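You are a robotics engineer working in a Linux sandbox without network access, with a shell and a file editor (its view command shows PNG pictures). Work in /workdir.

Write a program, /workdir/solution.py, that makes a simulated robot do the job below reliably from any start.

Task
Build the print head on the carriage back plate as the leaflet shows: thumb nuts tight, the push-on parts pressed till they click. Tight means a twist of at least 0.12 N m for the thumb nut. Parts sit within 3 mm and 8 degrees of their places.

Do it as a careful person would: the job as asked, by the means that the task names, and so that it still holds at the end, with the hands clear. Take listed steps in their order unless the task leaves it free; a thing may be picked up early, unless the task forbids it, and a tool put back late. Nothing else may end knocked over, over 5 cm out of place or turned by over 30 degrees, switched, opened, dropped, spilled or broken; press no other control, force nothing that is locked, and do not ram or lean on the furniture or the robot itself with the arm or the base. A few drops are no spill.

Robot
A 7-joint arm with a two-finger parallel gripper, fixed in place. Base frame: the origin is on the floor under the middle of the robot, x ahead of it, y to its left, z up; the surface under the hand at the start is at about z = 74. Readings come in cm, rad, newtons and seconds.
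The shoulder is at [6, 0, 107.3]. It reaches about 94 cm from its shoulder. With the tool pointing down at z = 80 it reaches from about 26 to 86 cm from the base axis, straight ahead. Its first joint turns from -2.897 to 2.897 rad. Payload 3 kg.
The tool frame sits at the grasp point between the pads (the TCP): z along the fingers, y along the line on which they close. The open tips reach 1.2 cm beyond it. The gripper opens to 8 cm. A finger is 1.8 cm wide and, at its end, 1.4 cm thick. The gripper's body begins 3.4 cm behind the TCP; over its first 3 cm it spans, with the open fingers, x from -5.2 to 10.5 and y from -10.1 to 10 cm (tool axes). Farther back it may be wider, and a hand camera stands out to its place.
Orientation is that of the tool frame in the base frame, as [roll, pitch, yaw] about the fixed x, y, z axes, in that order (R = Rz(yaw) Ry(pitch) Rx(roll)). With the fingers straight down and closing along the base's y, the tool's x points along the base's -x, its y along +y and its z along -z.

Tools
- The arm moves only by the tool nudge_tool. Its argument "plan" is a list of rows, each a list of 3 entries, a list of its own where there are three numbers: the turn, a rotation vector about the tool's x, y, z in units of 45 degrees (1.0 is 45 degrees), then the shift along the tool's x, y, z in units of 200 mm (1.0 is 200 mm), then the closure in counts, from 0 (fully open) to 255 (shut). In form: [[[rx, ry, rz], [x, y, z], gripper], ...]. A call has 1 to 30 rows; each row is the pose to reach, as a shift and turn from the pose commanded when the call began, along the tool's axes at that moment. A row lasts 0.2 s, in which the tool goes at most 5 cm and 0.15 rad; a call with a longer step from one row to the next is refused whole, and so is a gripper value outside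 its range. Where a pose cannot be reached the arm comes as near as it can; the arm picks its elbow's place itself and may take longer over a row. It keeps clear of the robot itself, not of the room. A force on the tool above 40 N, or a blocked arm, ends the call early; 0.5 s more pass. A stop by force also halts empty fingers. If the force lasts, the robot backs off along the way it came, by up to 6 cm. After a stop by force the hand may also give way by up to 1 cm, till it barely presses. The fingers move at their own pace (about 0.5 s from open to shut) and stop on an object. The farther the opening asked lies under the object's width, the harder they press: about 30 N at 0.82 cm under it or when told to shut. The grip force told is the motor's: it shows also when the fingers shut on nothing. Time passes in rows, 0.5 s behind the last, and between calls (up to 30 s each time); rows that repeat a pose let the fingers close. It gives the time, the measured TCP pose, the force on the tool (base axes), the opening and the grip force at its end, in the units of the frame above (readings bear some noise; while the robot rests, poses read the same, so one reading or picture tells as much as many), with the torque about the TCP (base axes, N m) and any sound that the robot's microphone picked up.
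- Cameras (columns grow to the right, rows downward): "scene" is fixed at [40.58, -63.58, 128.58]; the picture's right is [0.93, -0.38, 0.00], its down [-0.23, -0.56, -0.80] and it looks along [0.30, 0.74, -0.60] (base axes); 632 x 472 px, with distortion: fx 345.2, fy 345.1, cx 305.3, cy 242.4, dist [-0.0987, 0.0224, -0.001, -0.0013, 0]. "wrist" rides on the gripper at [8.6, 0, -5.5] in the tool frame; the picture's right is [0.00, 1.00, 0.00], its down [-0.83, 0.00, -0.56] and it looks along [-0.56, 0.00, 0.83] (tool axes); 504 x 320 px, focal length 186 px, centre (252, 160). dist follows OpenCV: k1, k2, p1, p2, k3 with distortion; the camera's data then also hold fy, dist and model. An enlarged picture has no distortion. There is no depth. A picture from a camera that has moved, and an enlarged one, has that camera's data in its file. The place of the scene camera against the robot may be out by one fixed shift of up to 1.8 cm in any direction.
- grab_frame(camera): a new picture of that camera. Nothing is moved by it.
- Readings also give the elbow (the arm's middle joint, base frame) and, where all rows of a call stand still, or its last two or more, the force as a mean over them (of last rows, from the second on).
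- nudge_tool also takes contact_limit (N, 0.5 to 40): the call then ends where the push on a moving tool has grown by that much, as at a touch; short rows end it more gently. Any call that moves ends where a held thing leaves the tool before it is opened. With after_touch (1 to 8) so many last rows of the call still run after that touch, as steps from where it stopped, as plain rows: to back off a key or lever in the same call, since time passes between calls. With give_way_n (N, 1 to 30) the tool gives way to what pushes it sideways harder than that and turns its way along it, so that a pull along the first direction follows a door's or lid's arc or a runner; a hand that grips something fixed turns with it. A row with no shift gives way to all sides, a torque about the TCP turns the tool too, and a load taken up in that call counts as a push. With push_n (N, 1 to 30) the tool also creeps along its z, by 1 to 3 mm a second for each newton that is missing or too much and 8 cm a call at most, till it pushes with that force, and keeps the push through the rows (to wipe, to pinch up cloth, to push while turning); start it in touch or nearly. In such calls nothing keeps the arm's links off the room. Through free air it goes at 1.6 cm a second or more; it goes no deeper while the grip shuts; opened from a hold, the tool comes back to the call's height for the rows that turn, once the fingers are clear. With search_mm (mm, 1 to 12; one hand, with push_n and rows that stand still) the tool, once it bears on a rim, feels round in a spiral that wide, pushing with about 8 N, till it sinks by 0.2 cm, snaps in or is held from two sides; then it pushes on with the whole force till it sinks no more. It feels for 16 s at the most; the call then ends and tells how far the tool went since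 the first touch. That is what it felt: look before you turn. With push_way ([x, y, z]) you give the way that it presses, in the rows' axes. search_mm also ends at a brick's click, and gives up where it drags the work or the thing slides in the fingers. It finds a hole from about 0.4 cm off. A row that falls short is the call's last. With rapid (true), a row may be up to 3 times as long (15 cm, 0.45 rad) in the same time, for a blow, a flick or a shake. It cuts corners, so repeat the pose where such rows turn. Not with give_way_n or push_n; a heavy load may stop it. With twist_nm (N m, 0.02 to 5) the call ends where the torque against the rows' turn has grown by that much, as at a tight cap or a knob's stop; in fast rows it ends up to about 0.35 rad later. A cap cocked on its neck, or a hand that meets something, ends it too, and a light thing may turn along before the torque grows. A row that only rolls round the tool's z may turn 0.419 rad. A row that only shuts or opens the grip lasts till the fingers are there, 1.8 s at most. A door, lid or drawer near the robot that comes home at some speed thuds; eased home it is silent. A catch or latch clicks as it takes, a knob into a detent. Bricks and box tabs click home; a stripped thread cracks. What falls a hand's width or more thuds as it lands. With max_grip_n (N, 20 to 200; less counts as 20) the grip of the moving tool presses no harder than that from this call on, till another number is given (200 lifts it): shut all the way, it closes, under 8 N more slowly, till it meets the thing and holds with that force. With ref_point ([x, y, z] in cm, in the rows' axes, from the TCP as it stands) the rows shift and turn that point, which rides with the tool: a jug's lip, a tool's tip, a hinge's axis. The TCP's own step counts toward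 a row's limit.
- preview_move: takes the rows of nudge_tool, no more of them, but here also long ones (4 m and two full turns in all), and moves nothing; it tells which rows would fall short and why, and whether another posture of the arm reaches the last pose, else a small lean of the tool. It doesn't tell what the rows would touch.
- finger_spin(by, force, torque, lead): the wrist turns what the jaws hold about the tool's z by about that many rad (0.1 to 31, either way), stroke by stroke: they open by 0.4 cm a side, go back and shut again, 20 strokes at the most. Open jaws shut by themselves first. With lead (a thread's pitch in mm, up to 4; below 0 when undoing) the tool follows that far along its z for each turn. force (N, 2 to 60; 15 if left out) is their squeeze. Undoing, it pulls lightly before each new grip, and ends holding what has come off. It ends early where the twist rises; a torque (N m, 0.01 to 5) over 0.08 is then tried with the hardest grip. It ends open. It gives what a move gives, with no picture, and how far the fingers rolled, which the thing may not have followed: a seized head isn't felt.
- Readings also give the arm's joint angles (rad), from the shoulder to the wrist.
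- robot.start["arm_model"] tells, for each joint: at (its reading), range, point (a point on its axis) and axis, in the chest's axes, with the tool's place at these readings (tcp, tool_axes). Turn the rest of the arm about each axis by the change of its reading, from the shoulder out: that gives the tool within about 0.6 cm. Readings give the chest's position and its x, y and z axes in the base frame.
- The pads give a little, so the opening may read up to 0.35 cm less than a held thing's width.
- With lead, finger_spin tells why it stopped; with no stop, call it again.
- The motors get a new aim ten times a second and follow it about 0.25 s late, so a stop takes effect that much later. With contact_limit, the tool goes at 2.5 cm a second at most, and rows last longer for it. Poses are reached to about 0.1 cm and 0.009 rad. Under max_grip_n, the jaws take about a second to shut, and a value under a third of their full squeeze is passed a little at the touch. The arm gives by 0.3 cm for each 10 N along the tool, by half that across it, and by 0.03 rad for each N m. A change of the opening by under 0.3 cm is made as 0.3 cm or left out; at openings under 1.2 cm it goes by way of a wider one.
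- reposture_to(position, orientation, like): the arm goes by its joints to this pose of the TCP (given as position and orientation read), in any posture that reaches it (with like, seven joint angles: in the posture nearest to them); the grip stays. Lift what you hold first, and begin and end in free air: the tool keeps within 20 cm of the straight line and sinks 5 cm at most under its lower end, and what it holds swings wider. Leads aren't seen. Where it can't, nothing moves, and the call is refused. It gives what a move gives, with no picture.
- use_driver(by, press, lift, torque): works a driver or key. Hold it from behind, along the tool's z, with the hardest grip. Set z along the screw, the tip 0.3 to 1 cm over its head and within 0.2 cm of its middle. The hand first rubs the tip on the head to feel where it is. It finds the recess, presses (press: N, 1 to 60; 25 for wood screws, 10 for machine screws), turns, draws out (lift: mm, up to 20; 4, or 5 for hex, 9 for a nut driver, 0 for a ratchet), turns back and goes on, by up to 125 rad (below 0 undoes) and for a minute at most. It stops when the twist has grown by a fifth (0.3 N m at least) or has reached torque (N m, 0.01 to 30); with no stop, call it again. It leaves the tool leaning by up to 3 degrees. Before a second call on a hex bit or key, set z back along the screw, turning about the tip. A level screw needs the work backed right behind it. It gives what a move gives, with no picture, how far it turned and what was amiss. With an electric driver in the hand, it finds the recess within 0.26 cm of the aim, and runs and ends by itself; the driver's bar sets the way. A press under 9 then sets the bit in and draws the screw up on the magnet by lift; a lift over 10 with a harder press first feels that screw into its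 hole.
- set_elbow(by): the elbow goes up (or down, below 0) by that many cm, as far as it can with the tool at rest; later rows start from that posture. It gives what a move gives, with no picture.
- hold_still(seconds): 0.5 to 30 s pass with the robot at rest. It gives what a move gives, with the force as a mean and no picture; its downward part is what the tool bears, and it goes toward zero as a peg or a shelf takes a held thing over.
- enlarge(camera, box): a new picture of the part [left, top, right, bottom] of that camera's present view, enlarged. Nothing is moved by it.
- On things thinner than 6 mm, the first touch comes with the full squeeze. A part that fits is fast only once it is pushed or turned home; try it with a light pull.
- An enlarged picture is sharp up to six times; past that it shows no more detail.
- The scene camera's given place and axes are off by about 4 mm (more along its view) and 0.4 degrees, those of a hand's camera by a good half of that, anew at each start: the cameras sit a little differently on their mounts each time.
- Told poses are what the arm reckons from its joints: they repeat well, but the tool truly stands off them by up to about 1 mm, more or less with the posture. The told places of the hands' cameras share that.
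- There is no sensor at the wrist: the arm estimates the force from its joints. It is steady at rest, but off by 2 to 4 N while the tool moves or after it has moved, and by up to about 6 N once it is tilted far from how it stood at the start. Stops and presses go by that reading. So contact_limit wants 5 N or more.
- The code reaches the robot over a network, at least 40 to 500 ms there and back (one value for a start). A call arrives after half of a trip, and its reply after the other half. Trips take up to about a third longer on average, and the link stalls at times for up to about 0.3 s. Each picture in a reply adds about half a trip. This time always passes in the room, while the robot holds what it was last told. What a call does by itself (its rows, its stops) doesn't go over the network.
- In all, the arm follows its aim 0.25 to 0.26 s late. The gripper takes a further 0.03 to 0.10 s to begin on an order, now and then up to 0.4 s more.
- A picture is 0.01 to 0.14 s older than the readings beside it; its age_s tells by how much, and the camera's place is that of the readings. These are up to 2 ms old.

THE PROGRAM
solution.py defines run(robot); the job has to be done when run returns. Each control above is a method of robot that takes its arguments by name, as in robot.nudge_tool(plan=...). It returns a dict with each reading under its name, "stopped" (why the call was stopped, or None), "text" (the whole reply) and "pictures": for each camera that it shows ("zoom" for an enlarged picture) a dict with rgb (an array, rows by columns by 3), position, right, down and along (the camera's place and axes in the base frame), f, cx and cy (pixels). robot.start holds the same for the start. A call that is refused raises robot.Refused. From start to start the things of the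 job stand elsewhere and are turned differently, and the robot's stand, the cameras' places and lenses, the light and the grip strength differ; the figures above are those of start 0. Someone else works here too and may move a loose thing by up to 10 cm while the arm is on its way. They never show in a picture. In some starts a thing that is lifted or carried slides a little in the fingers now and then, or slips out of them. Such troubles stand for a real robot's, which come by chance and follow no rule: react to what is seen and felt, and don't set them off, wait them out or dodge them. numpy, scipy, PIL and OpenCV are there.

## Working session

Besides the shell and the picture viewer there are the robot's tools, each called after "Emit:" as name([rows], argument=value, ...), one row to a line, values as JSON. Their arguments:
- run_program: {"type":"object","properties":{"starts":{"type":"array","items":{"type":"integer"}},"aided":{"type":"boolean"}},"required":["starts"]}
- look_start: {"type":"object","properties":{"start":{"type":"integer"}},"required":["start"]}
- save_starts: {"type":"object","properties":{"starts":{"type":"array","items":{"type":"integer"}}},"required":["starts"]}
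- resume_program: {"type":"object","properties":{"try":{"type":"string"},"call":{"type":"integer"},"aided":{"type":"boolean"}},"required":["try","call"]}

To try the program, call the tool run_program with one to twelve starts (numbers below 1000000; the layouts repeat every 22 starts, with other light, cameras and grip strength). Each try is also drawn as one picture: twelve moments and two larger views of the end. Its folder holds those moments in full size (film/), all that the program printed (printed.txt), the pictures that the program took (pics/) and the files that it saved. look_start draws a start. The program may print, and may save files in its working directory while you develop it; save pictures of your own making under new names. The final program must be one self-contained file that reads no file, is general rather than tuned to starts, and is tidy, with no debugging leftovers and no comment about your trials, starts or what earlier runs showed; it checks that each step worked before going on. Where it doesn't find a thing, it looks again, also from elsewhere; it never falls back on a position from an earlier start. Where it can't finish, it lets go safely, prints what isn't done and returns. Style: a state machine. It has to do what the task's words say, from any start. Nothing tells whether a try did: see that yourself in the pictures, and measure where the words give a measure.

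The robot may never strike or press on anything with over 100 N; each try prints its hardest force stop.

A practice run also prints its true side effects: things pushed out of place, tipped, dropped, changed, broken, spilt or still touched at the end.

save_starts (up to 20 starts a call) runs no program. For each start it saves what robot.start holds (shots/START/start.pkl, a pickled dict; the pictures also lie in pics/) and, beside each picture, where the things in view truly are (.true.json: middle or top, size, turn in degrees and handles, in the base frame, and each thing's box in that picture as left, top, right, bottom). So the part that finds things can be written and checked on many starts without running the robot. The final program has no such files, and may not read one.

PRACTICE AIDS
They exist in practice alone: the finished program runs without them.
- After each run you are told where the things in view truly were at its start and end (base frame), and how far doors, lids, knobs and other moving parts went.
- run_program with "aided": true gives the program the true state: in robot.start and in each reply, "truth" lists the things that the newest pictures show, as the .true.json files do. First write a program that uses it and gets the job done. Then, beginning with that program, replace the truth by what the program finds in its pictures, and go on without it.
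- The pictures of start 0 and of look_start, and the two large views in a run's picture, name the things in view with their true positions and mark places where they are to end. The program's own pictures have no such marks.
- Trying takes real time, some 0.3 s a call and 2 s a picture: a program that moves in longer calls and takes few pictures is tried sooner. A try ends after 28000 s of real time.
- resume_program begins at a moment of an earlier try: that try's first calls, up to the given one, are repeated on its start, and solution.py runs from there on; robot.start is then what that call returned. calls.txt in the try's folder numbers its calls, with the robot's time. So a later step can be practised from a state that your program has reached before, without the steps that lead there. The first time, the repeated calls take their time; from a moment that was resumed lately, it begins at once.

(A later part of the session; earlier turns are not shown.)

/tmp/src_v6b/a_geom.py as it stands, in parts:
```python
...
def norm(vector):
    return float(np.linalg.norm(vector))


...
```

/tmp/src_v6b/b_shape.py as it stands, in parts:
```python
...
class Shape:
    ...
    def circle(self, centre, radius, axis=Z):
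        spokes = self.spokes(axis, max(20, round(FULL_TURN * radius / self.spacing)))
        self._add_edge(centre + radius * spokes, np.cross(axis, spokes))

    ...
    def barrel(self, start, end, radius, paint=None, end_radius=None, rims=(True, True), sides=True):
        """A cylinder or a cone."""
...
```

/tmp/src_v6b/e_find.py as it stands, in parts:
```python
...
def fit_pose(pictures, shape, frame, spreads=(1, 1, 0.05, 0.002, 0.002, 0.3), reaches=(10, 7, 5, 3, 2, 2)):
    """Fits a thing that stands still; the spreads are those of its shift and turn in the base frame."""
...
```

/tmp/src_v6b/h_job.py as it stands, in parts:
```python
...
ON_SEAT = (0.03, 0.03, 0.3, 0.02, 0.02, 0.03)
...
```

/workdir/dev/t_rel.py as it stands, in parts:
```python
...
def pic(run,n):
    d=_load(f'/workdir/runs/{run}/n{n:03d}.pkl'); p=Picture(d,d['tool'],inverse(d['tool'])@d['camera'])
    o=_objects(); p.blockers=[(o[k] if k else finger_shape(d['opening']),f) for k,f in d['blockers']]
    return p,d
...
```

```bash
cd /workdir; cat dev/m_note.py dev/build.py dev/ed.py dev/t_rel.py; ls dev; cat dev/t_spacer.py
```

```text
import sys as _sys, pickle as _pk, time as _tm, traceback as _tb, os as _os
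SKIP_NUTS=False
RESUME=None
ONLY_SURVEY=False
DROPS=0.0
ON_JIG=0.8
DROP_KINDS=None
_DROPPED=set()
_RNG=[]
_TRUTH={}
_N=[0]; _T0=_tm.time(); _JOB=[None]; _CALLS=[0]
def _fmt(v):
    if isinstance(v,(float,np.floating)): return f'{v:.2f}'
    if isinstance(v,(np.ndarray,list,tuple)):
        try: return '['+' '.join((f'{x:.3f}' if len(v)==6 and i>2 else f'{x:.2f}').replace('0.','.') if abs(x)<1 else f'{x:.2f}' for i,x in enumerate(np.ravel(v)))+']'
        except Exception: return str(v)
    return str(v)
def extra(r):
    std={'stopped','text','time_s','position','orientation','ft_force','wrist_torque','gripper_width','grasp_force','joint angles','elbow','chest position','chest axes','pictures','truth','joints allow a turn about the tool\'s z of','mean force'}
    d={k:v for k,v in r.items() if k not in std and not k.startswith('stopped')}
    return (str(d) if d else '')+' '+(str(r['stopped']).replace('stopped in ','').replace('the force on the tool changed by as much as was asked','touch').split('; the commanded')[0][:90] if r['stopped'] else '')
_LOG=open('log.txt','w')
def note(*a,pictures=()):
    tag=''
    for p,things in pictures:
        im=cv2.resize((255*(p.rgb[...,::-1]/255.)**0.8).astype('uint8'),None,fx=1,fy=1); keep=p.blockers
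        for t in things:
            T=inverse(p.camera)@t.frame
            pts,px,n=p.visible_edges(t.kind.shape,T)
            if not len(pts): continue
            off,w=p.nearest_edges(px,n,2)
            for q,o,ww in zip(px,off,w): cv2.circle(im,tuple(int(round(v*16)) for v in q),10,(0,255,0) if (ww>0 and abs(o)<1.2) else (255,0,255),-1,cv2.LINE_AA,4)
        im=np.ascontiguousarray(im[::-1,::-1]); cv2.putText(im,f'{_N[0]} {a[0]}',(4,16),0,.5,(255,255,255)); cv2.imwrite(f'n{_N[0]:03d}.jpg',im)
        _dump(dict(rgb=p.rgb,f=p.focal,cx=p.centre[0]+.5,cy=p.centre[1]+.5,tool=p.tool,camera=p.camera,things=[(t.kind.name,t.frame) for t in things],opening=_JOB[0].arm.opening,truth=_TRUTH.get(id(p.rgb)),blockers=[(_names().get(id(s)),f) for s,f in keep]),f'n{_N[0]:03d}.pkl')
        tag+=f' #{_N[0]}'; _N[0]+=1
    _LOG.write(f"{_JOB[0].arm.reply['time_s']:.0f} "+' '.join(_fmt(v) for v in a)+tag+'\n'); _LOG.flush()
def _objects():
    o={}
    for k in (*KINDS,HOLDER,BACK):
        o['K'+k.name]=k; o['S'+k.name]=k.shape
        for i,g in enumerate(k.grips): o[f'G{i}{k.name}']=g
    return o
def _names(): return {id(v):k for k,v in _objects().items()}
def _dump(obj,path):
    names=_names()
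    class P(_pk.Pickler):
        def persistent_id(s,o): return 'robot' if isinstance(o,_Spy) else names.get(id(o))
    with open(path,'wb') as f: P(f).dump(obj)
def _load(path,robot=None):
    objs={**_objects(),'robot':robot}
    class U(_pk.Unpickler):
        def persistent_load(s,k): return objs[k]
        def find_class(s,m,n): return globals()[n] if n in('Job','Arm','Eye','Bench','Thing','Step','Plan','Grasp','Picture','Shape','Grip') else super().find_class(m,n)
    return U(open(path,'rb')).load()
def _plain(o):
    if isinstance(o,(Job,Arm,Eye,Bench,Thing,Step,Plan,Grasp)): return o
def checkpoint(job):
    import io,zlib,copyreg
    grid=job.bench.grid; job.bench.grid=None; names=_names()
    class P(_pk.Pickler):
        def persistent_id(s,o): return 'robot' if isinstance(o,_Spy) else ('C'+o.__name__ if o in _CLASSES else None) if isinstance(o,type) else names.get(id(o))
    b=io.BytesIO(); P(b).dump(job); job.bench.grid=grid
    open(f'state{_CALLS[0]}.z','wb').write(zlib.compress(b.getvalue(),1)); _LOG.write(f'-- call {_CALLS[0]} real {_tm.time()-_T0:.0f}\n')
    if ONLY_SURVEY: raise StopIteration
_CLASSES=(Job,Arm,Eye,Bench,Thing,Step,Plan,Grasp)
def restore(path,robot=None):
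    import io,zlib
    objs={**_objects(),'robot':robot,**{'C'+c.__name__:c for c in _CLASSES}}
    class U(_pk.Unpickler):
        def persistent_load(s,k): return objs[k]
    job=U(io.BytesIO(zlib.decompress(open(path,'rb').read()))).load()
    job.bench.grid=Bench(job.bench.holder.frame).grid
    for k,v in vars(Bench(job.bench.holder.frame)).items(): job.bench.__dict__.setdefault(k,v)
    return job
class _Spy:
    def __init__(s,r): s._r=r; s.start=r.start; s.Refused=r.Refused; s.f=open('replies.txt','w')
    def __getattr__(s,name):
        def call(**k):
            job=_JOB[0]; cut=None
            if DROPS and name=='nudge_tool' and job.hold is not None and 'contact_limit' not in k and len(k['plan'])>2 and _sys._getframe(4).f_code.co_name=='carry' and job.steps.index(job.step) not in _DROPPED:
                if not _RNG: _RNG.append(np.random.default_rng(int(abs(s.start['position'][0])*1000)+int(_tm.time())))
                g=_RNG[0]; _DROPPED.add(job.steps.index(job.step))
                if g.random()<DROPS and (DROP_KINDS is None or job.step.kind.name in DROP_KINDS):
                    rel=[apply(inverse(job.bench.holder.frame)@job.arm.aim,np.array(row[1])*20) for row in k['plan']]
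                    on=[i for i,p in enumerate(rel) if abs(p[0])<8.5+job.step.kind.radius*.5 and abs(p[1]-.5)<5+job.step.kind.radius*.5]
                    cut=int(g.choice(on[:max(1,len(on)-1)])) if on and g.random()<ON_JIG else int(g.integers(len(rel)))
                    rows=(k['plan']+k['plan'][-1:]*2)[:cut+3]; wide=closure_for(job.arm.opening+0.5)
                    _CALLS[0]+=1; s._r.nudge_tool(plan=[[a,b,wide if i>=cut else c] for i,(a,b,c) in enumerate(rows)])
                    k=dict(plan=[[[0,0,0],[0,0,0],255]])
            _CALLS[0]+=1; r=getattr(s._r,name)(**k)
            if name=='enlarge' and 'truth' in r: _TRUTH[id(r['pictures']['zoom']['rgb'])]=r['truth']
            if cut is not None: r=dict(r,stopped='injected drop')
            if name not in('enlarge','grab_frame'): s.f.write(f"#{_CALLS[0]} {name} { {a:(b if a!='plan' else len(b)) for a,b in k.items()} }\n{r['text']}\n"); s.f.flush()
            for line in r['text'].split('\n'):
                if any(w in line for w in('sound','heard','thud','crack','left the')): _LOG.write(f"{r['time_s']:.0f} ! {line}\n")
            return r
        return call
def run(robot):
    spy=_Spy(robot)
    if RESUME:
        _CALLS[0]=RESUME[1]; j=restore(f'/workdir/runs/{RESUME[0]}/state{RESUME[1]}.z',spy)
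        for k,v in vars(Job(spy) if 'pictures' in spy.start and 'wrist' in spy.start['pictures'] else Job.__new__(Job)).items(): j.__dict__.setdefault(k,v)
        for s,n in zip(j.steps,leaflet()): vars(s).update({k:v for k,v in vars(n).items() if k not in('thing','tries','sure')})
    else: j=Job(spy)
    _JOB[0]=j
    try: j.run(j.choose) if RESUME else j.run()
    except StopIteration: pass
    except Exception: print(_tb.format_exc()[-900:])
    finally:
        if j.bench: 
            cv2.imwrite('map.png',cv2.applyColorMap((np.sqrt(j.bench.heights()/30)*255).astype('u1'),cv2.COLORMAP_TURBO)[::-1])
        print('done',sum(s.thing is not None for s in j.steps),'real',round(_tm.time()-_T0),'cpu',round(_tm.process_time()))
import sys,glob
# build.py [letters] [dev main files] [NAME=value ...]
letters=sys.argv[1] if len(sys.argv)>1 else 'abcdefghijklmnop'
s=''.join(open(f).read() for f in sorted(glob.glob('/workdir/src/*.py')) if f.split('/')[-1][0] in letters)
for m in sys.argv[2:]: s+='\n\n'+(m if '=' in m else open(m).read())
compile(s,'solution.py','exec')
open('/workdir/solution.py','w').write(s); print(len(s.splitlines()),'lines')
import glob
def sub(letter,a,b):
    p=glob.glob(f'/workdir/src/{letter}_*.py')[0] if len(letter)==1 else letter
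    s=open(p).read(); assert s.count(a)==1,(p,a,s.count(a)); open(p,'w').write(s.replace(a,b))
def between(letter,start,end,new):
    p=glob.glob(f'/workdir/src/{letter}_*.py')[0]
    s=open(p).read(); assert s.count(start)==1,(start,s.count(start)); i=s.index(start); j=s.index(end,i) if end else len(s)
    open(p,'w').write(s[:i]+new+s[j:])
import sys,re,pickle,glob
sys.path.insert(0,'/workdir/dev'); from tools import *
src=open('/workdir/solution.py').read().replace("_LOG=open('log.txt','w')","_LOG=None"); exec(src)
np.set_printoptions(precision=2,suppress=True,linewidth=200)
def pic(run,n):
    d=_load(f'/workdir/runs/{run}/n{n:03d}.pkl'); p=Picture(d,d['tool'],inverse(d['tool'])@d['camera'])
    o=_objects(); p.blockers=[(o[k] if k else finger_shape(d['opening']),f) for k,f in d['blockers']]
    return p,d
def replies(run):
    out=[]
    for blk in open(f'/workdir/runs/{run}/replies.txt').read().split('#')[1:]:
        g=lambda k:eval(re.search(r'^'+k+r': (.*)',blk,re.M).group(1))
        out.append(dict(head=blk.split('\n')[0],t=g('time_s'),p=np.array(g('position')),o=g('orientation'),f=np.array(g('ft_force')),w=g('gripper_width'),text=blk))
    return out
if __name__=='__main__':
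  for run in sys.argv[1:]:
    R=replies(run); held=None
    for line in open(f'/workdir/runs/{run}/log.txt'):
        w=line.split()
        if w[1]=='held': held=int(w[-1][1:])
        if w[1]=='CHECK' and w[2] in('spacer','wheel'):
            ph,dh=pic(run,held); pc,dc=pic(run,int(w[-1][1:]))
            hold=inverse(ph.tool)@dh['things'][0][1]
            kind={k.name:k for k in KINDS}[w[2]]
            i=max(i for i,r in enumerate(R) if r['t']<=float(w[0])+.5)
            dtool=R[i-1]['p']-R[i]['p']; rel=shift(*dtool)@pc.tool
            f=fit_pose([pc],kind.shape,dc['things'][0][1],(1,1,1,.01,.01,.01),(3,2,2))
            start=dc['things'][0][1].copy(); start[2,3]=(rel@hold)[2,3]
            g=fit_pose([pc],kind.shape,start,(1,1,.001,.01,.01,.01),(5,3,2,2))
            print(run,w[2],'hold',hold[:3,3],'free',(inverse(rel)@f.frame)[:3,3]-hold[:3,3],'zfix',(inverse(rel)@g.frame)[:3,3]-hold[:3,3],'head %.2f'%math.atan2(-rel[0,1],rel[1,1]),R[i-1]['f'],R[i-2]['f'],R[i-1]['p']-R[i-2]['p'])
base.py
build.py
ed.py
lg
m_collect.py
m_note.py
m_reach.py
m_screw.py
mont.py
mount0.npy
mount0b.npy
t_18.py
t_bundle.py
t_cal.py
t_cal0.py
t_cal2.py
t_cams.py
t_checkz.py
t_det.py
t_det2.py
t_dims.py
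t_dims2.py
t_feat.py
t_fin.py
t_fin2.py
t_jig.py
t_joints.py
t_leaf.py
t_lost.py
t_map.py
t_nut.py
t_ortho.py
t_rel.py
t_shares.py
t_sim.py
t_spacer.py
tools.py
__name__='x'
exec(open('/workdir/dev/t_rel.py').read())
import collections
kindname=sys.argv[1]; what=sys.argv[2]
crops=[];R=collections.defaultdict(list)
for f in sorted(glob.glob('/workdir/runs/02[2-9]*/log.txt')):
    run=f.split('/')[-2]; kind=None; n0=0
    for l in open(f):
        w=l.split()
        if len(w)<3: continue
        if w[1]=='approach': kind=l.split(' [')[0].split(' ',2)[2]
        if w[1]==what and kind==kindname and n0<2:
            p,d=pic(run,int(w[-1][1:])); k=_objects()['K'+kind]; fr=d['things'][0][1]
            if fr[2,2]<.9: continue
            n0+=1
            pts,px,n=p.visible_edges(k.shape,inverse(p.camera)@fr); off,wt=p.nearest_edges(px,n,2); hit=(wt>0)&(np.abs(off)<1.2)
            eye=apply(inverse(fr),p.camera[:3,3]); near=pts[:,:2]@eye[:2]>0
            c=p.project(apply(fr,k.middle)); out=np.sign(((px-p.project(apply(fr,(0,0,1))))*n).sum(1))
            for q,h,nr,o,ww,s in zip(pts,hit,near,off,wt,out):
                r=round(norm(q[:2]),2); z=round(q[2],2); key=('side',) if .05<z<.95 else (r,z,bool(nr))
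                R[key].append((h,o*s if ww>0 else np.nan))
            if n0==1:
                im=cv2.getRectSubPix(p.rgb[...,::-1].copy(),(70,70),tuple(map(float,c))); im=cv2.resize(im,None,fx=3,fy=3,interpolation=cv2.INTER_CUBIC)
                for q,h in zip(px,hit): cv2.circle(im,tuple(int(v) for v in ((q-c+34.5)*3+1)),1,(0,255,0) if h else (255,0,255),-1)
                cv2.putText(im,f'{run[1:3]}_{run[9:]} {hit.mean():.2f}',(2,14),0,.5,(255,255,255)); crops.append(im)
for k in sorted(R,key=str): a=np.array(R[k],float); print(k,len(a),a[:,0].mean().round(2),np.nanmedian(a[:,1]).round(2))
crops=crops[-28:]; crops+=[crops[0]*0]*(-len(crops)%7)
cv2.imwrite('/tmp/m.png',np.vstack([np.hstack(crops[i:i+7]) for i in range(0,len(crops),7)]))
```

```bash
cd /workdir; python3 dev/build.py abcdefgh dev/m_note.py; OMP_NUM_THREADS=1 python3 dev/t_spacer.py spacer close; grep -E "close look|approach" runs/027_start6/log.txt | head -30
```

```text
2339 lines
('side',) 880 0.27 -1.06
(0.26, np.float64(1.0), False) 425 0.9 -0.4
(0.26, np.float64(1.0), True) 415 0.99 -0.36
(0.56, np.float64(1.0), False) 880 1.0 0.11
(0.56, np.float64(1.0), True) 880 0.81 0.5
(0.59, np.float64(0.03), False) 84 0.25 0.42
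(0.59, np.float64(0.03), True) 954 0.5 -0.28
52 approach spacer [30.76 44.45 74.50] seat [-.00 -.00 1.00] 1.83 0.00 0 1.40
56 close look 0.55 [.05 .10 .00 -.000 .000 -.000] #10
58 approach spacer [30.80 44.44 74.50] seat [.00 .00 1.00] 1.83 0.00 0 1.40
60 close look 0.59 [-.01 .12 .00 .000 .000 -.000] #12
85 approach spacer [44.25 66.83 74.50] seat [.00 .00 1.00] 3.93 0.00 0 1.00
91 close look 0.54 [-.19 -.08 .00 -.000 -.000 -.000] #19
97 approach spacer [28.09 63.40 74.50] seat [.00 -.00 1.00] 2.09 0.00 0 1.40
100 close look 0.72 [-.07 .08 .00 -.000 .000 -.000] #21
116 approach spacer [44.11 66.76 74.50] seat [.00 -.00 1.00] 3.93 0.00 0 1.00
122 close look 0.53 [-.10 -.10 .00 -.000 -.000 -.000] #26
128 approach spacer [44.14 66.84 74.50] seat [.00 .00 1.00] 3.93 0.00 0 1.00
134 close look 0.51 [-.05 -.14 .00 -.000 -.000 -.000] #28
140 approach spacer [44.12 66.88 74.50] seat [-.00 .00 1.00] 3.93 0.00 0 1.00
146 close look 0.60 [-.05 -.18 .00 -.000 .000 -.000] #30
162 approach spacer [53.47 64.09 74.50] shift [-.00 .00 1.00] 1.83 0.14 0 1.00
165 close look 0.65 [-.01 .15 -.00 .000 .000 -.000] #35
179 approach spacer [49.53 26.00 74.50] seat [.00 -.00 1.00] 1.31 0.00 0 1.40
181 close look 0.48 [.06 .07 .00 .000 .000 -.000] #37
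183 approach spacer [49.61 26.07 74.50] seat [-.00 -.00 1.00] 1.31 0.00 0 1.40
185 close look 0.40 [-.01 .04 .00 .000 .000 -.000] #39
187 approach spacer [49.55 26.07 74.50] seat [-.00 -.00 1.00] 1.31 0.00 0 1.40
189 close look 0.50 [.05 -.01 .00 .000 -.000 -.000] #41
191 approach spacer [49.55 26.06 74.50] seat [-.00 -.00 1.00] 1.31 0.00 0 1.40
193 close look 0.44 [.05 .02 .00 .000 -.000 -.000] #43
195 approach spacer [49.52 26.08 74.50] seat [-.00 -.00 1.00] 1.31 0.00 0 1.40
197 close look 0.42 [.08 .00 .00 .000 -.000 -.000] #45
199 approach spacer [49.54 26.07 74.50] seat [-.00 -.00 1.00] 1.31 0.00 0 1.40
201 close look 0.52 [.08 .06 .00 .000 .000 -.000] #47
203 approach spacer [49.55 26.08 74.50] seat [.00 .00 1.00] 1.31 0.00 0 1.40
205 close look 0.44 [.07 .07 .00 .000 .000 -.000] #49
```

View /tmp/m.png

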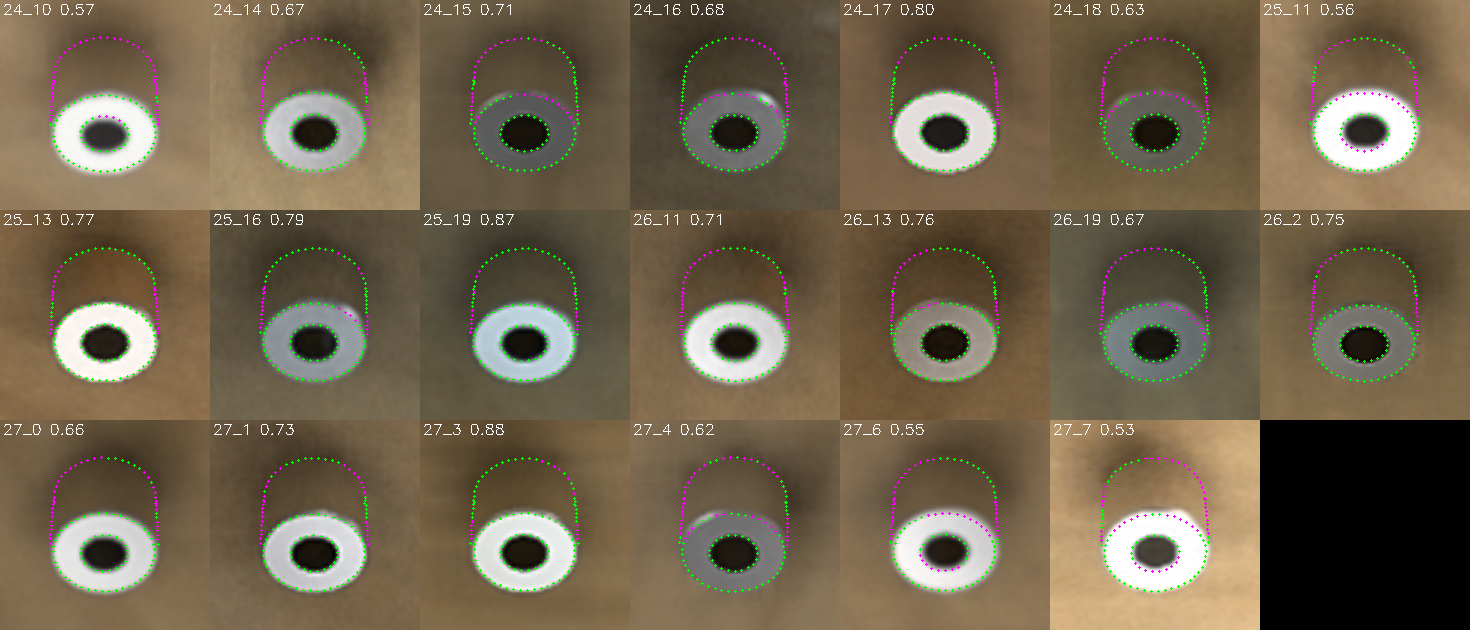

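```bash
cd /workdir; cat dev/t_shares.py; python3 dev/t_shares.py 02 2>&1 | tail -50; cat dev/t_det2.py | head -40; cat dev/t_sim.py | head -60
```

```text
import glob,re,sys,collections,numpy as np
D=collections.defaultdict(list)
for f in sorted(glob.glob('/workdir/runs/*/log.txt')):
    run=f.split('/')[-2]
    if run[:3]<sys.argv[1]: continue
    kind=None
    for l in open(f):
        w=l.split()
        if len(w)<3: continue
        if w[1]=='approach': kind=l.split(' [')[0].split(' ',2)[2]
        elif w[1]=='close': D['close',kind].append((float(w[3]),run,w[-1]))
        elif w[1]=='held': D['held',kind].append((float(w[2]),run,w[-1]))
        elif w[1] in('CHECK','base'):
            m=re.match(r'\d+ \w+ ([a-z ]+) ([\d.]+)',l); D[w[1],m.group(1)].append((float(m.group(2)),run,w[-1]))
for k in sorted(D):
    v=sorted(D[k]); a=np.array([x[0] for x in v]); print(k,len(v),np.percentile(a,[10,50]).round(2),' '.join(f'{s:.2f}:{r[1:3]}_{r[9:]}{n}' for s,r,n in [x for x in v if x[0]>.36 and x[1]!='027_start6'][:6]))
('CHECK', 'clamp') 41 [0.24 0.89] 0.77:24_17#97 0.81:26_19#161 0.82:25_16#117 0.82:26_11#117 0.82:26_13#147 0.83:20_11#99
('CHECK', 'fan') 33 [0.81 0.87] 0.79:20_11#127 0.80:20_11#125 0.81:20_11#129 0.82:24_14#155 0.84:20_2#131 0.84:20_2#133
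('CHECK', 'front plate') 32 [0.25 0.85] 0.81:20_10#60 0.82:20_11#60 0.82:24_10#80 0.83:20_5#66 0.83:21_10#74 0.83:25_13#259
('CHECK', 'green duct') 25 [0.18 0.96] 0.93:24_14#145 0.94:21_12#107 0.94:27_7#142 0.95:20_11#109 0.95:25_16#131 0.95:26_11#129
('CHECK', 'guard') 20 [0.95 0.96] 0.95:20_7#136 0.95:21_12#124 0.95:21_9#138 0.95:24_18#135 0.95:26_11#148 0.95:26_19#200
('CHECK', 'hot end') 38 [0.42 0.82] 0.52:24_14#103 0.53:24_14#107 0.53:27_3#100 0.54:24_14#109 0.54:27_3#102 0.58:24_14#101
('CHECK', 'shroud') 21 [0.86 0.89] 0.86:20_11#116 0.86:21_12#112 0.86:24_16#112 0.87:20_7#118 0.87:21_9#124 0.87:24_10#141
('CHECK', 'spacer') 159 [0.18 0.83] 0.59:21_9#25 0.61:24_18#32 0.63:21_9#27 0.65:24_16#25 0.70:24_14#18 0.70:24_18#20
('CHECK', 'thumb nut') 134 [0.78 0.91] 0.69:20_10#70 0.78:25_13#280 0.79:27_7#83 0.82:25_19#115 0.82:27_7#78 0.83:26_11#88
('CHECK', 'wheel') 157 [0.61 0.95] 0.90:24_14#56 0.91:21_14#51 0.91:24_14#63 0.92:24_14#61 0.92:24_16#47 0.92:24_16#52
('CHECK', 'yellow duct') 27 [0.18 0.94] 0.90:24_14#138 0.93:24_17#104 0.93:24_18#111 0.93:26_11#124 0.94:20_11#104 0.94:20_2#114
('base', 'back plate') 897 [0.   0.89] 0.40:20_10#58 0.40:26_13#85 0.50:20_11#58 0.50:21_12#52 0.50:25_19#95 0.52:27_7#42
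('base', 'front plate') 303 [0.76 0.86] 0.58:26_13#177 0.60:21_12#99 0.64:26_13#164 0.71:21_12#83 0.71:21_9#105 0.71:21_9#113
('base', 'shroud') 94 [0.51 0.77] 0.40:27_4#175 0.44:25_16#147 0.50:20_2#143 0.50:20_7#135 0.50:20_8#132 0.50:26_11#147
('close', 'clamp') 110 [0.52 0.88] 0.42:26_19#151 0.47:20_5#158 0.49:20_5#116 0.50:20_5#168 0.51:20_5#133 0.51:20_5#143
('close', 'fan') 32 [0.9  0.93] 0.83:21_9#125 0.90:24_10#142 0.90:27_4#165 0.91:20_11#117 0.91:24_10#144 0.91:24_14#151
('close', 'front plate') 36 [0.86 0.9 ] 0.84:27_0#53 0.86:20_7#60 0.86:27_7#64 0.87:24_18#65 0.88:20_11#56 0.88:21_10#68
('close', 'green duct') 36 [0.88 0.98] 0.82:27_4#147 0.83:21_12#101 0.86:21_14#113 0.87:24_14#139 0.88:20_7#107 0.90:24_15#115
('close', 'guard') 29 [0.94 0.95] 0.91:21_9#132 0.92:21_12#118 0.93:24_16#118 0.94:20_2#138 0.94:21_9#134 0.94:24_14#156
('close', 'hot end') 53 [0.74 0.82] 0.58:27_4#98 0.62:20_5#93 0.64:21_10#98 0.72:24_10#109 0.73:26_19#139 0.74:21_10#10
('close', 'shroud') 30 [0.81 0.88] 0.79:24_18#119 0.79:27_4#156 0.80:20_2#122 0.81:24_18#117 0.85:26_2#133 0.85:27_4#158
('close', 'spacer') 255 [0.48 0.68] 0.39:25_11#141 0.42:21_14#21 0.42:25_13#85 0.44:25_11#190 0.44:25_19#28 0.46:25_11#127
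('close', 'thumb nut') 172 [0.76 0.9 ] 0.56:20_2#76 0.60:25_16#90 0.60:25_19#161 0.61:25_19#141 0.61:25_19#153 0.62:25_19#118
('close', 'wheel') 139 [0.91 0.95] 0.85:26_19#76 0.88:20_7#45 0.89:21_14#42 0.90:21_14#37 0.90:24_10#51 0.90:24_14#50
('close', 'yellow duct') 60 [0.86 0.95] 0.65:27_3#230 0.80:27_3#232 0.83:26_19#167 0.84:24_14#134 0.86:21_14#108 0.86:24_16#96
('held', 'clamp') 137 [0.4  0.79] 0.37:20_5#131 0.38:20_5#156 0.39:20_5#142 0.39:20_5#162 0.41:20_5#147 0.42:20_5#121
('held', 'fan') 30 [0.87 0.9 ] 0.84:27_7#153 0.86:24_10#145 0.86:26_11#140 0.87:20_8#117 0.87:21_9#128 0.87:24_16#114
('held', 'front plate') 33 [0.78 0.84] 0.42:24_15#58 0.42:24_15#59 0.51:24_15#60 0.78:21_12#51 0.78:26_11#75 0.80:21_10#71
('held', 'green duct') 35 [0.8  0.97] 0.50:27_7#136 0.62:27_7#137 0.77:21_12#102 0.79:24_14#140 0.81:27_4#148 0.83:21_14#114
('held', 'guard') 27 [0.91 0.94] 0.89:21_12#119 0.90:24_10#155 0.91:21_9#135 0.91:24_10#152 0.91:24_10#157 0.91:25_11#161
('held', 'hot end') 56 [0.56 0.82] 0.39:24_10#107 0.45:27_4#96 0.47:26_19#140 0.50:20_5#91 0.56:26_11#103 0.56:26_19#141
('held', 'shroud') 27 [0.68 0.74] 0.65:24_10#138 0.65:27_7#146 0.67:26_11#133 0.68:27_4#159 0.69:20_11#113 0.70:24_16#109
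('held', 'spacer') 155 [0.9 1. ] 0.64:26_13#38 0.69:25_13#165 0.69:25_13#212 0.77:25_13#169 0.79:25_13#201 0.80:24_18#29
('held', 'thumb nut') 138 [0.88 0.99] 0.62:25_16#97 0.63:25_16#95 0.71:26_19#121 0.74:21_9#85 0.74:26_19#113 0.77:26_19#111
('held', 'wheel') 132 [0.94 0.96] 0.87:24_15#46 0.88:26_2#68 0.93:21_9#55 0.93:24_14#58 0.93:25_13#250 0.93:27_7#59
('held', 'yellow duct') 40 [0.7  0.85] 0.74:20_8#100 0.76:26_2#122 0.77:24_16#99 0.78:21_12#97 0.78:21_13#97 0.78:24_18#108
exec(open('/workdir/dev/t_feat.py').read().split("def features")[0])
def survey(run):
    T=truth(run); b=Bench(holder(run))
    for n in scans(run):
        p,d=pic(run,n); p.blockers=[]
        found,h=detect(p,[t for t in b.things if t.sure],{CLAMP})
        for t in found:
            b.add(t)
    want={k:sum(s.kind is k for s in leaflet()) for k in KINDS}
    msg=[f"{k.name}{sum(t.kind is k for t in b.loose)-n:+d}" for k,n in want.items() if sum(t.kind is k for t in b.loose)!=n]
    off=[(n,round(min([norm((t.middle-c)[:2]) for t in b.loose if t.kind.name==n] or [99]),1)) for n,c in T]
    return f"{run} {msg} off {sorted({o for o in off if o[1]>0.45})} doubtful {[(t.kind.name,round(float(t.share),2)) for t in b.loose if not t.sure and t.kind is not WHEEL]}"
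from multiprocessing import Pool
import __main__; __main__.survey=survey; survey.__module__='__main__'
with Pool(2) as P: print('\n'.join(P.map(survey,RUNS,1)))
# offline: plan the whole job from the first checkpoint of each run, with no physics
exec(open('/workdir/dev/t_feat.py').read().split("def features")[0])
def simulate(job,out):
    b=job.bench; early=hemmed_in(b,job.steps)
    for step in job.steps:
        for tries in range(8):
            if step.thing: break
            early=[t for t in early if t in b.loose]; plan=None
            while early and not plan:
                plan=plan_for(early[:1],None,b); early.pop(0)
            plan=plan or plan_for([t for t in b.loose if t.kind is step.kind],b.seat_of(step),b)
            if not plan: out.append('NO PLAN '+step.kind.name); return
            t=plan.thing; g=plan.grasp; b.loose.remove(t)
            if plan.drag is not None: b.add(Thing(t.kind,shift(*DRAG*unit(plan.drag))@t.frame)); out.append(f'DRAG {t.kind.name} lean {g.lean:.2f} room {g.room}')
            elif plan.to_seat: step.thing=Thing(step.kind,b.seat_of(step)); b.mounted.append(step.thing)
            else:
                tool=setting_down(plan,plan.hold,b.seat_of(next(s for s in job.steps if s.kind is t.kind)),b)
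                if tool is None: out.append('NO ROOM '+t.kind.name); return
                b.add(Thing(t.kind,settled(t.kind,tool@plan.hold)))
                if not plan.turn_up: out.append(f"{t.kind.name}{'' if t.kind is step.kind else '*'}"+(f' l{g.lean:.2f}' if abs(g.lean)>.3 else '')+(f' SKEW{g.skew:.2f}' if g.skew else '')+(f' r{g.room:.1f}' if g.room<.6 else ''))
        if not step.thing: out.append('LOOP '+step.kind.name); return
def one(run):
    f=sorted(glob.glob(f'/workdir/runs/{run}/state*.z'),key=lambda f:int(f.split('state')[1][:-2]))[0]
    job=restore(f); job.steps=leaflet(); job.bench._raise_furniture(); out=[]
    if run=='021_start14':
        for t in job.bench.loose:
            if t.kind is GUARD and t.middle[0]>70: t.kind=FAN
    for k in KINDS:
        L=sorted([t for t in job.bench.loose if t.kind is k],key=lambda t:-t.share)
        for t in L[sum(s.kind is k for s in job.steps):]: job.bench.loose.remove(t)
    t0=time.time(); simulate(job,out)
    return f"{run} {time.time()-t0:.0f}s: "+'; '.join(out)
runs=[r for r in RUNS if glob.glob(f'/workdir/runs/{r}/state*.z')]; runs=list({r.split('start')[1]:r for r in runs}.values())
if len(sys.argv)>1 and sys.argv[1]=='go':
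    from multiprocessing import Pool
    import __main__; __main__.one=one; one.__module__='__main__'
    with Pool(2) as P: print('\n'.join(P.map(one,runs,1)))
```

```bash
cd /workdir; cat > dev/t_sp2.py <<'EOF'
__name__='x'
exec(open('/workdir/dev/t_rel.py').read())
import collections
def shp(sp):
    shape = Shape(0.08)
    shape.barrel(Z * 0.04, Z * 0.96, 0.6, "steel", rims=(False, False))
    for shoulder, face in ((0.04, 0), (0.96, 1)):
        shape.barrel(Z * shoulder, Z * face, 0.6, "steel", end_radius=0.561, rims=(False, False), sides=False)
        shape.circle(Z * face, 0.263)
    shape.circle(Z * 1.0, 0.561)
    shape.spacing=sp
    shape.circle(Z * 0.03, 0.595)
    return shape
S=[shp(.08),shp(.13),shp(.2)]
R=collections.defaultdict(list)
for f in sorted(glob.glob('/workdir/runs/02[1-9]*/log.txt')):
    run=f.split('/')[-2]; kind=None; cnt=collections.Counter()
    for l in open(f):
        w=l.split()
        if len(w)<3: continue
        if w[1]=='approach': kind=l.split(' [')[0].split(' ',2)[2]
        if w[1] in('close','CHECK','held') and kind=='spacer' and cnt[w[1]]<4:
            try: p,d=pic(run,int(w[-1][1:]))
            except Exception as e: continue
            fr=d['things'][0][1]
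            if fr[2,2]<.9: continue
            cnt[w[1]]+=1
            fits=[fit_pose([p],s,fr,{'close':(0.5, 0.5, 0.04, 0.005, 0.005, 0.2),'CHECK':ON_SEAT,'held':(.1,.1,.2,.01,.01,.01)}[w[1]],(4,3,2,2)) for s in S]
            R[w[1]].append([x.share for x in fits]+[norm(x.frame[:3,3]-fits[0].frame[:3,3]) for x in fits[1:]])
for k,v in R.items():
    v=np.array(v); v=v[v[:,0]>.33]; print(k,len(v)); print(np.percentile(v,[0,3,10,50,90,100],axis=0).round(3))
EOF
OMP_NUM_THREADS=1 python3 dev/t_sp2.py
```

```text
close 103
[[0.42 0.41 0.41 0.   0.  ]
 [0.54 0.55 0.59 0.   0.  ]
 [0.59 0.66 0.69 0.   0.  ]
 [0.73 0.78 0.81 0.   0.  ]
 [0.83 0.86 0.88 0.01 0.01]
 [0.94 0.96 0.95 0.01 0.03]]
held 103
[[0.8  0.81 0.78 0.   0.  ]
 [0.86 0.87 0.86 0.   0.  ]
 [0.92 0.93 0.94 0.   0.  ]
 [1.   1.   1.   0.   0.  ]
 [1.   1.   1.   0.01 0.01]
 [1.   1.   1.   0.01 0.02]]
CHECK 89
[[0.56 0.59 0.57 0.   0.  ]
 [0.68 0.67 0.65 0.   0.  ]
 [0.74 0.75 0.74 0.   0.  ]
 [0.83 0.85 0.87 0.   0.  ]
 [0.9  0.92 0.94 0.   0.01]
 [0.96 0.96 0.97 0.01 0.02]]
```

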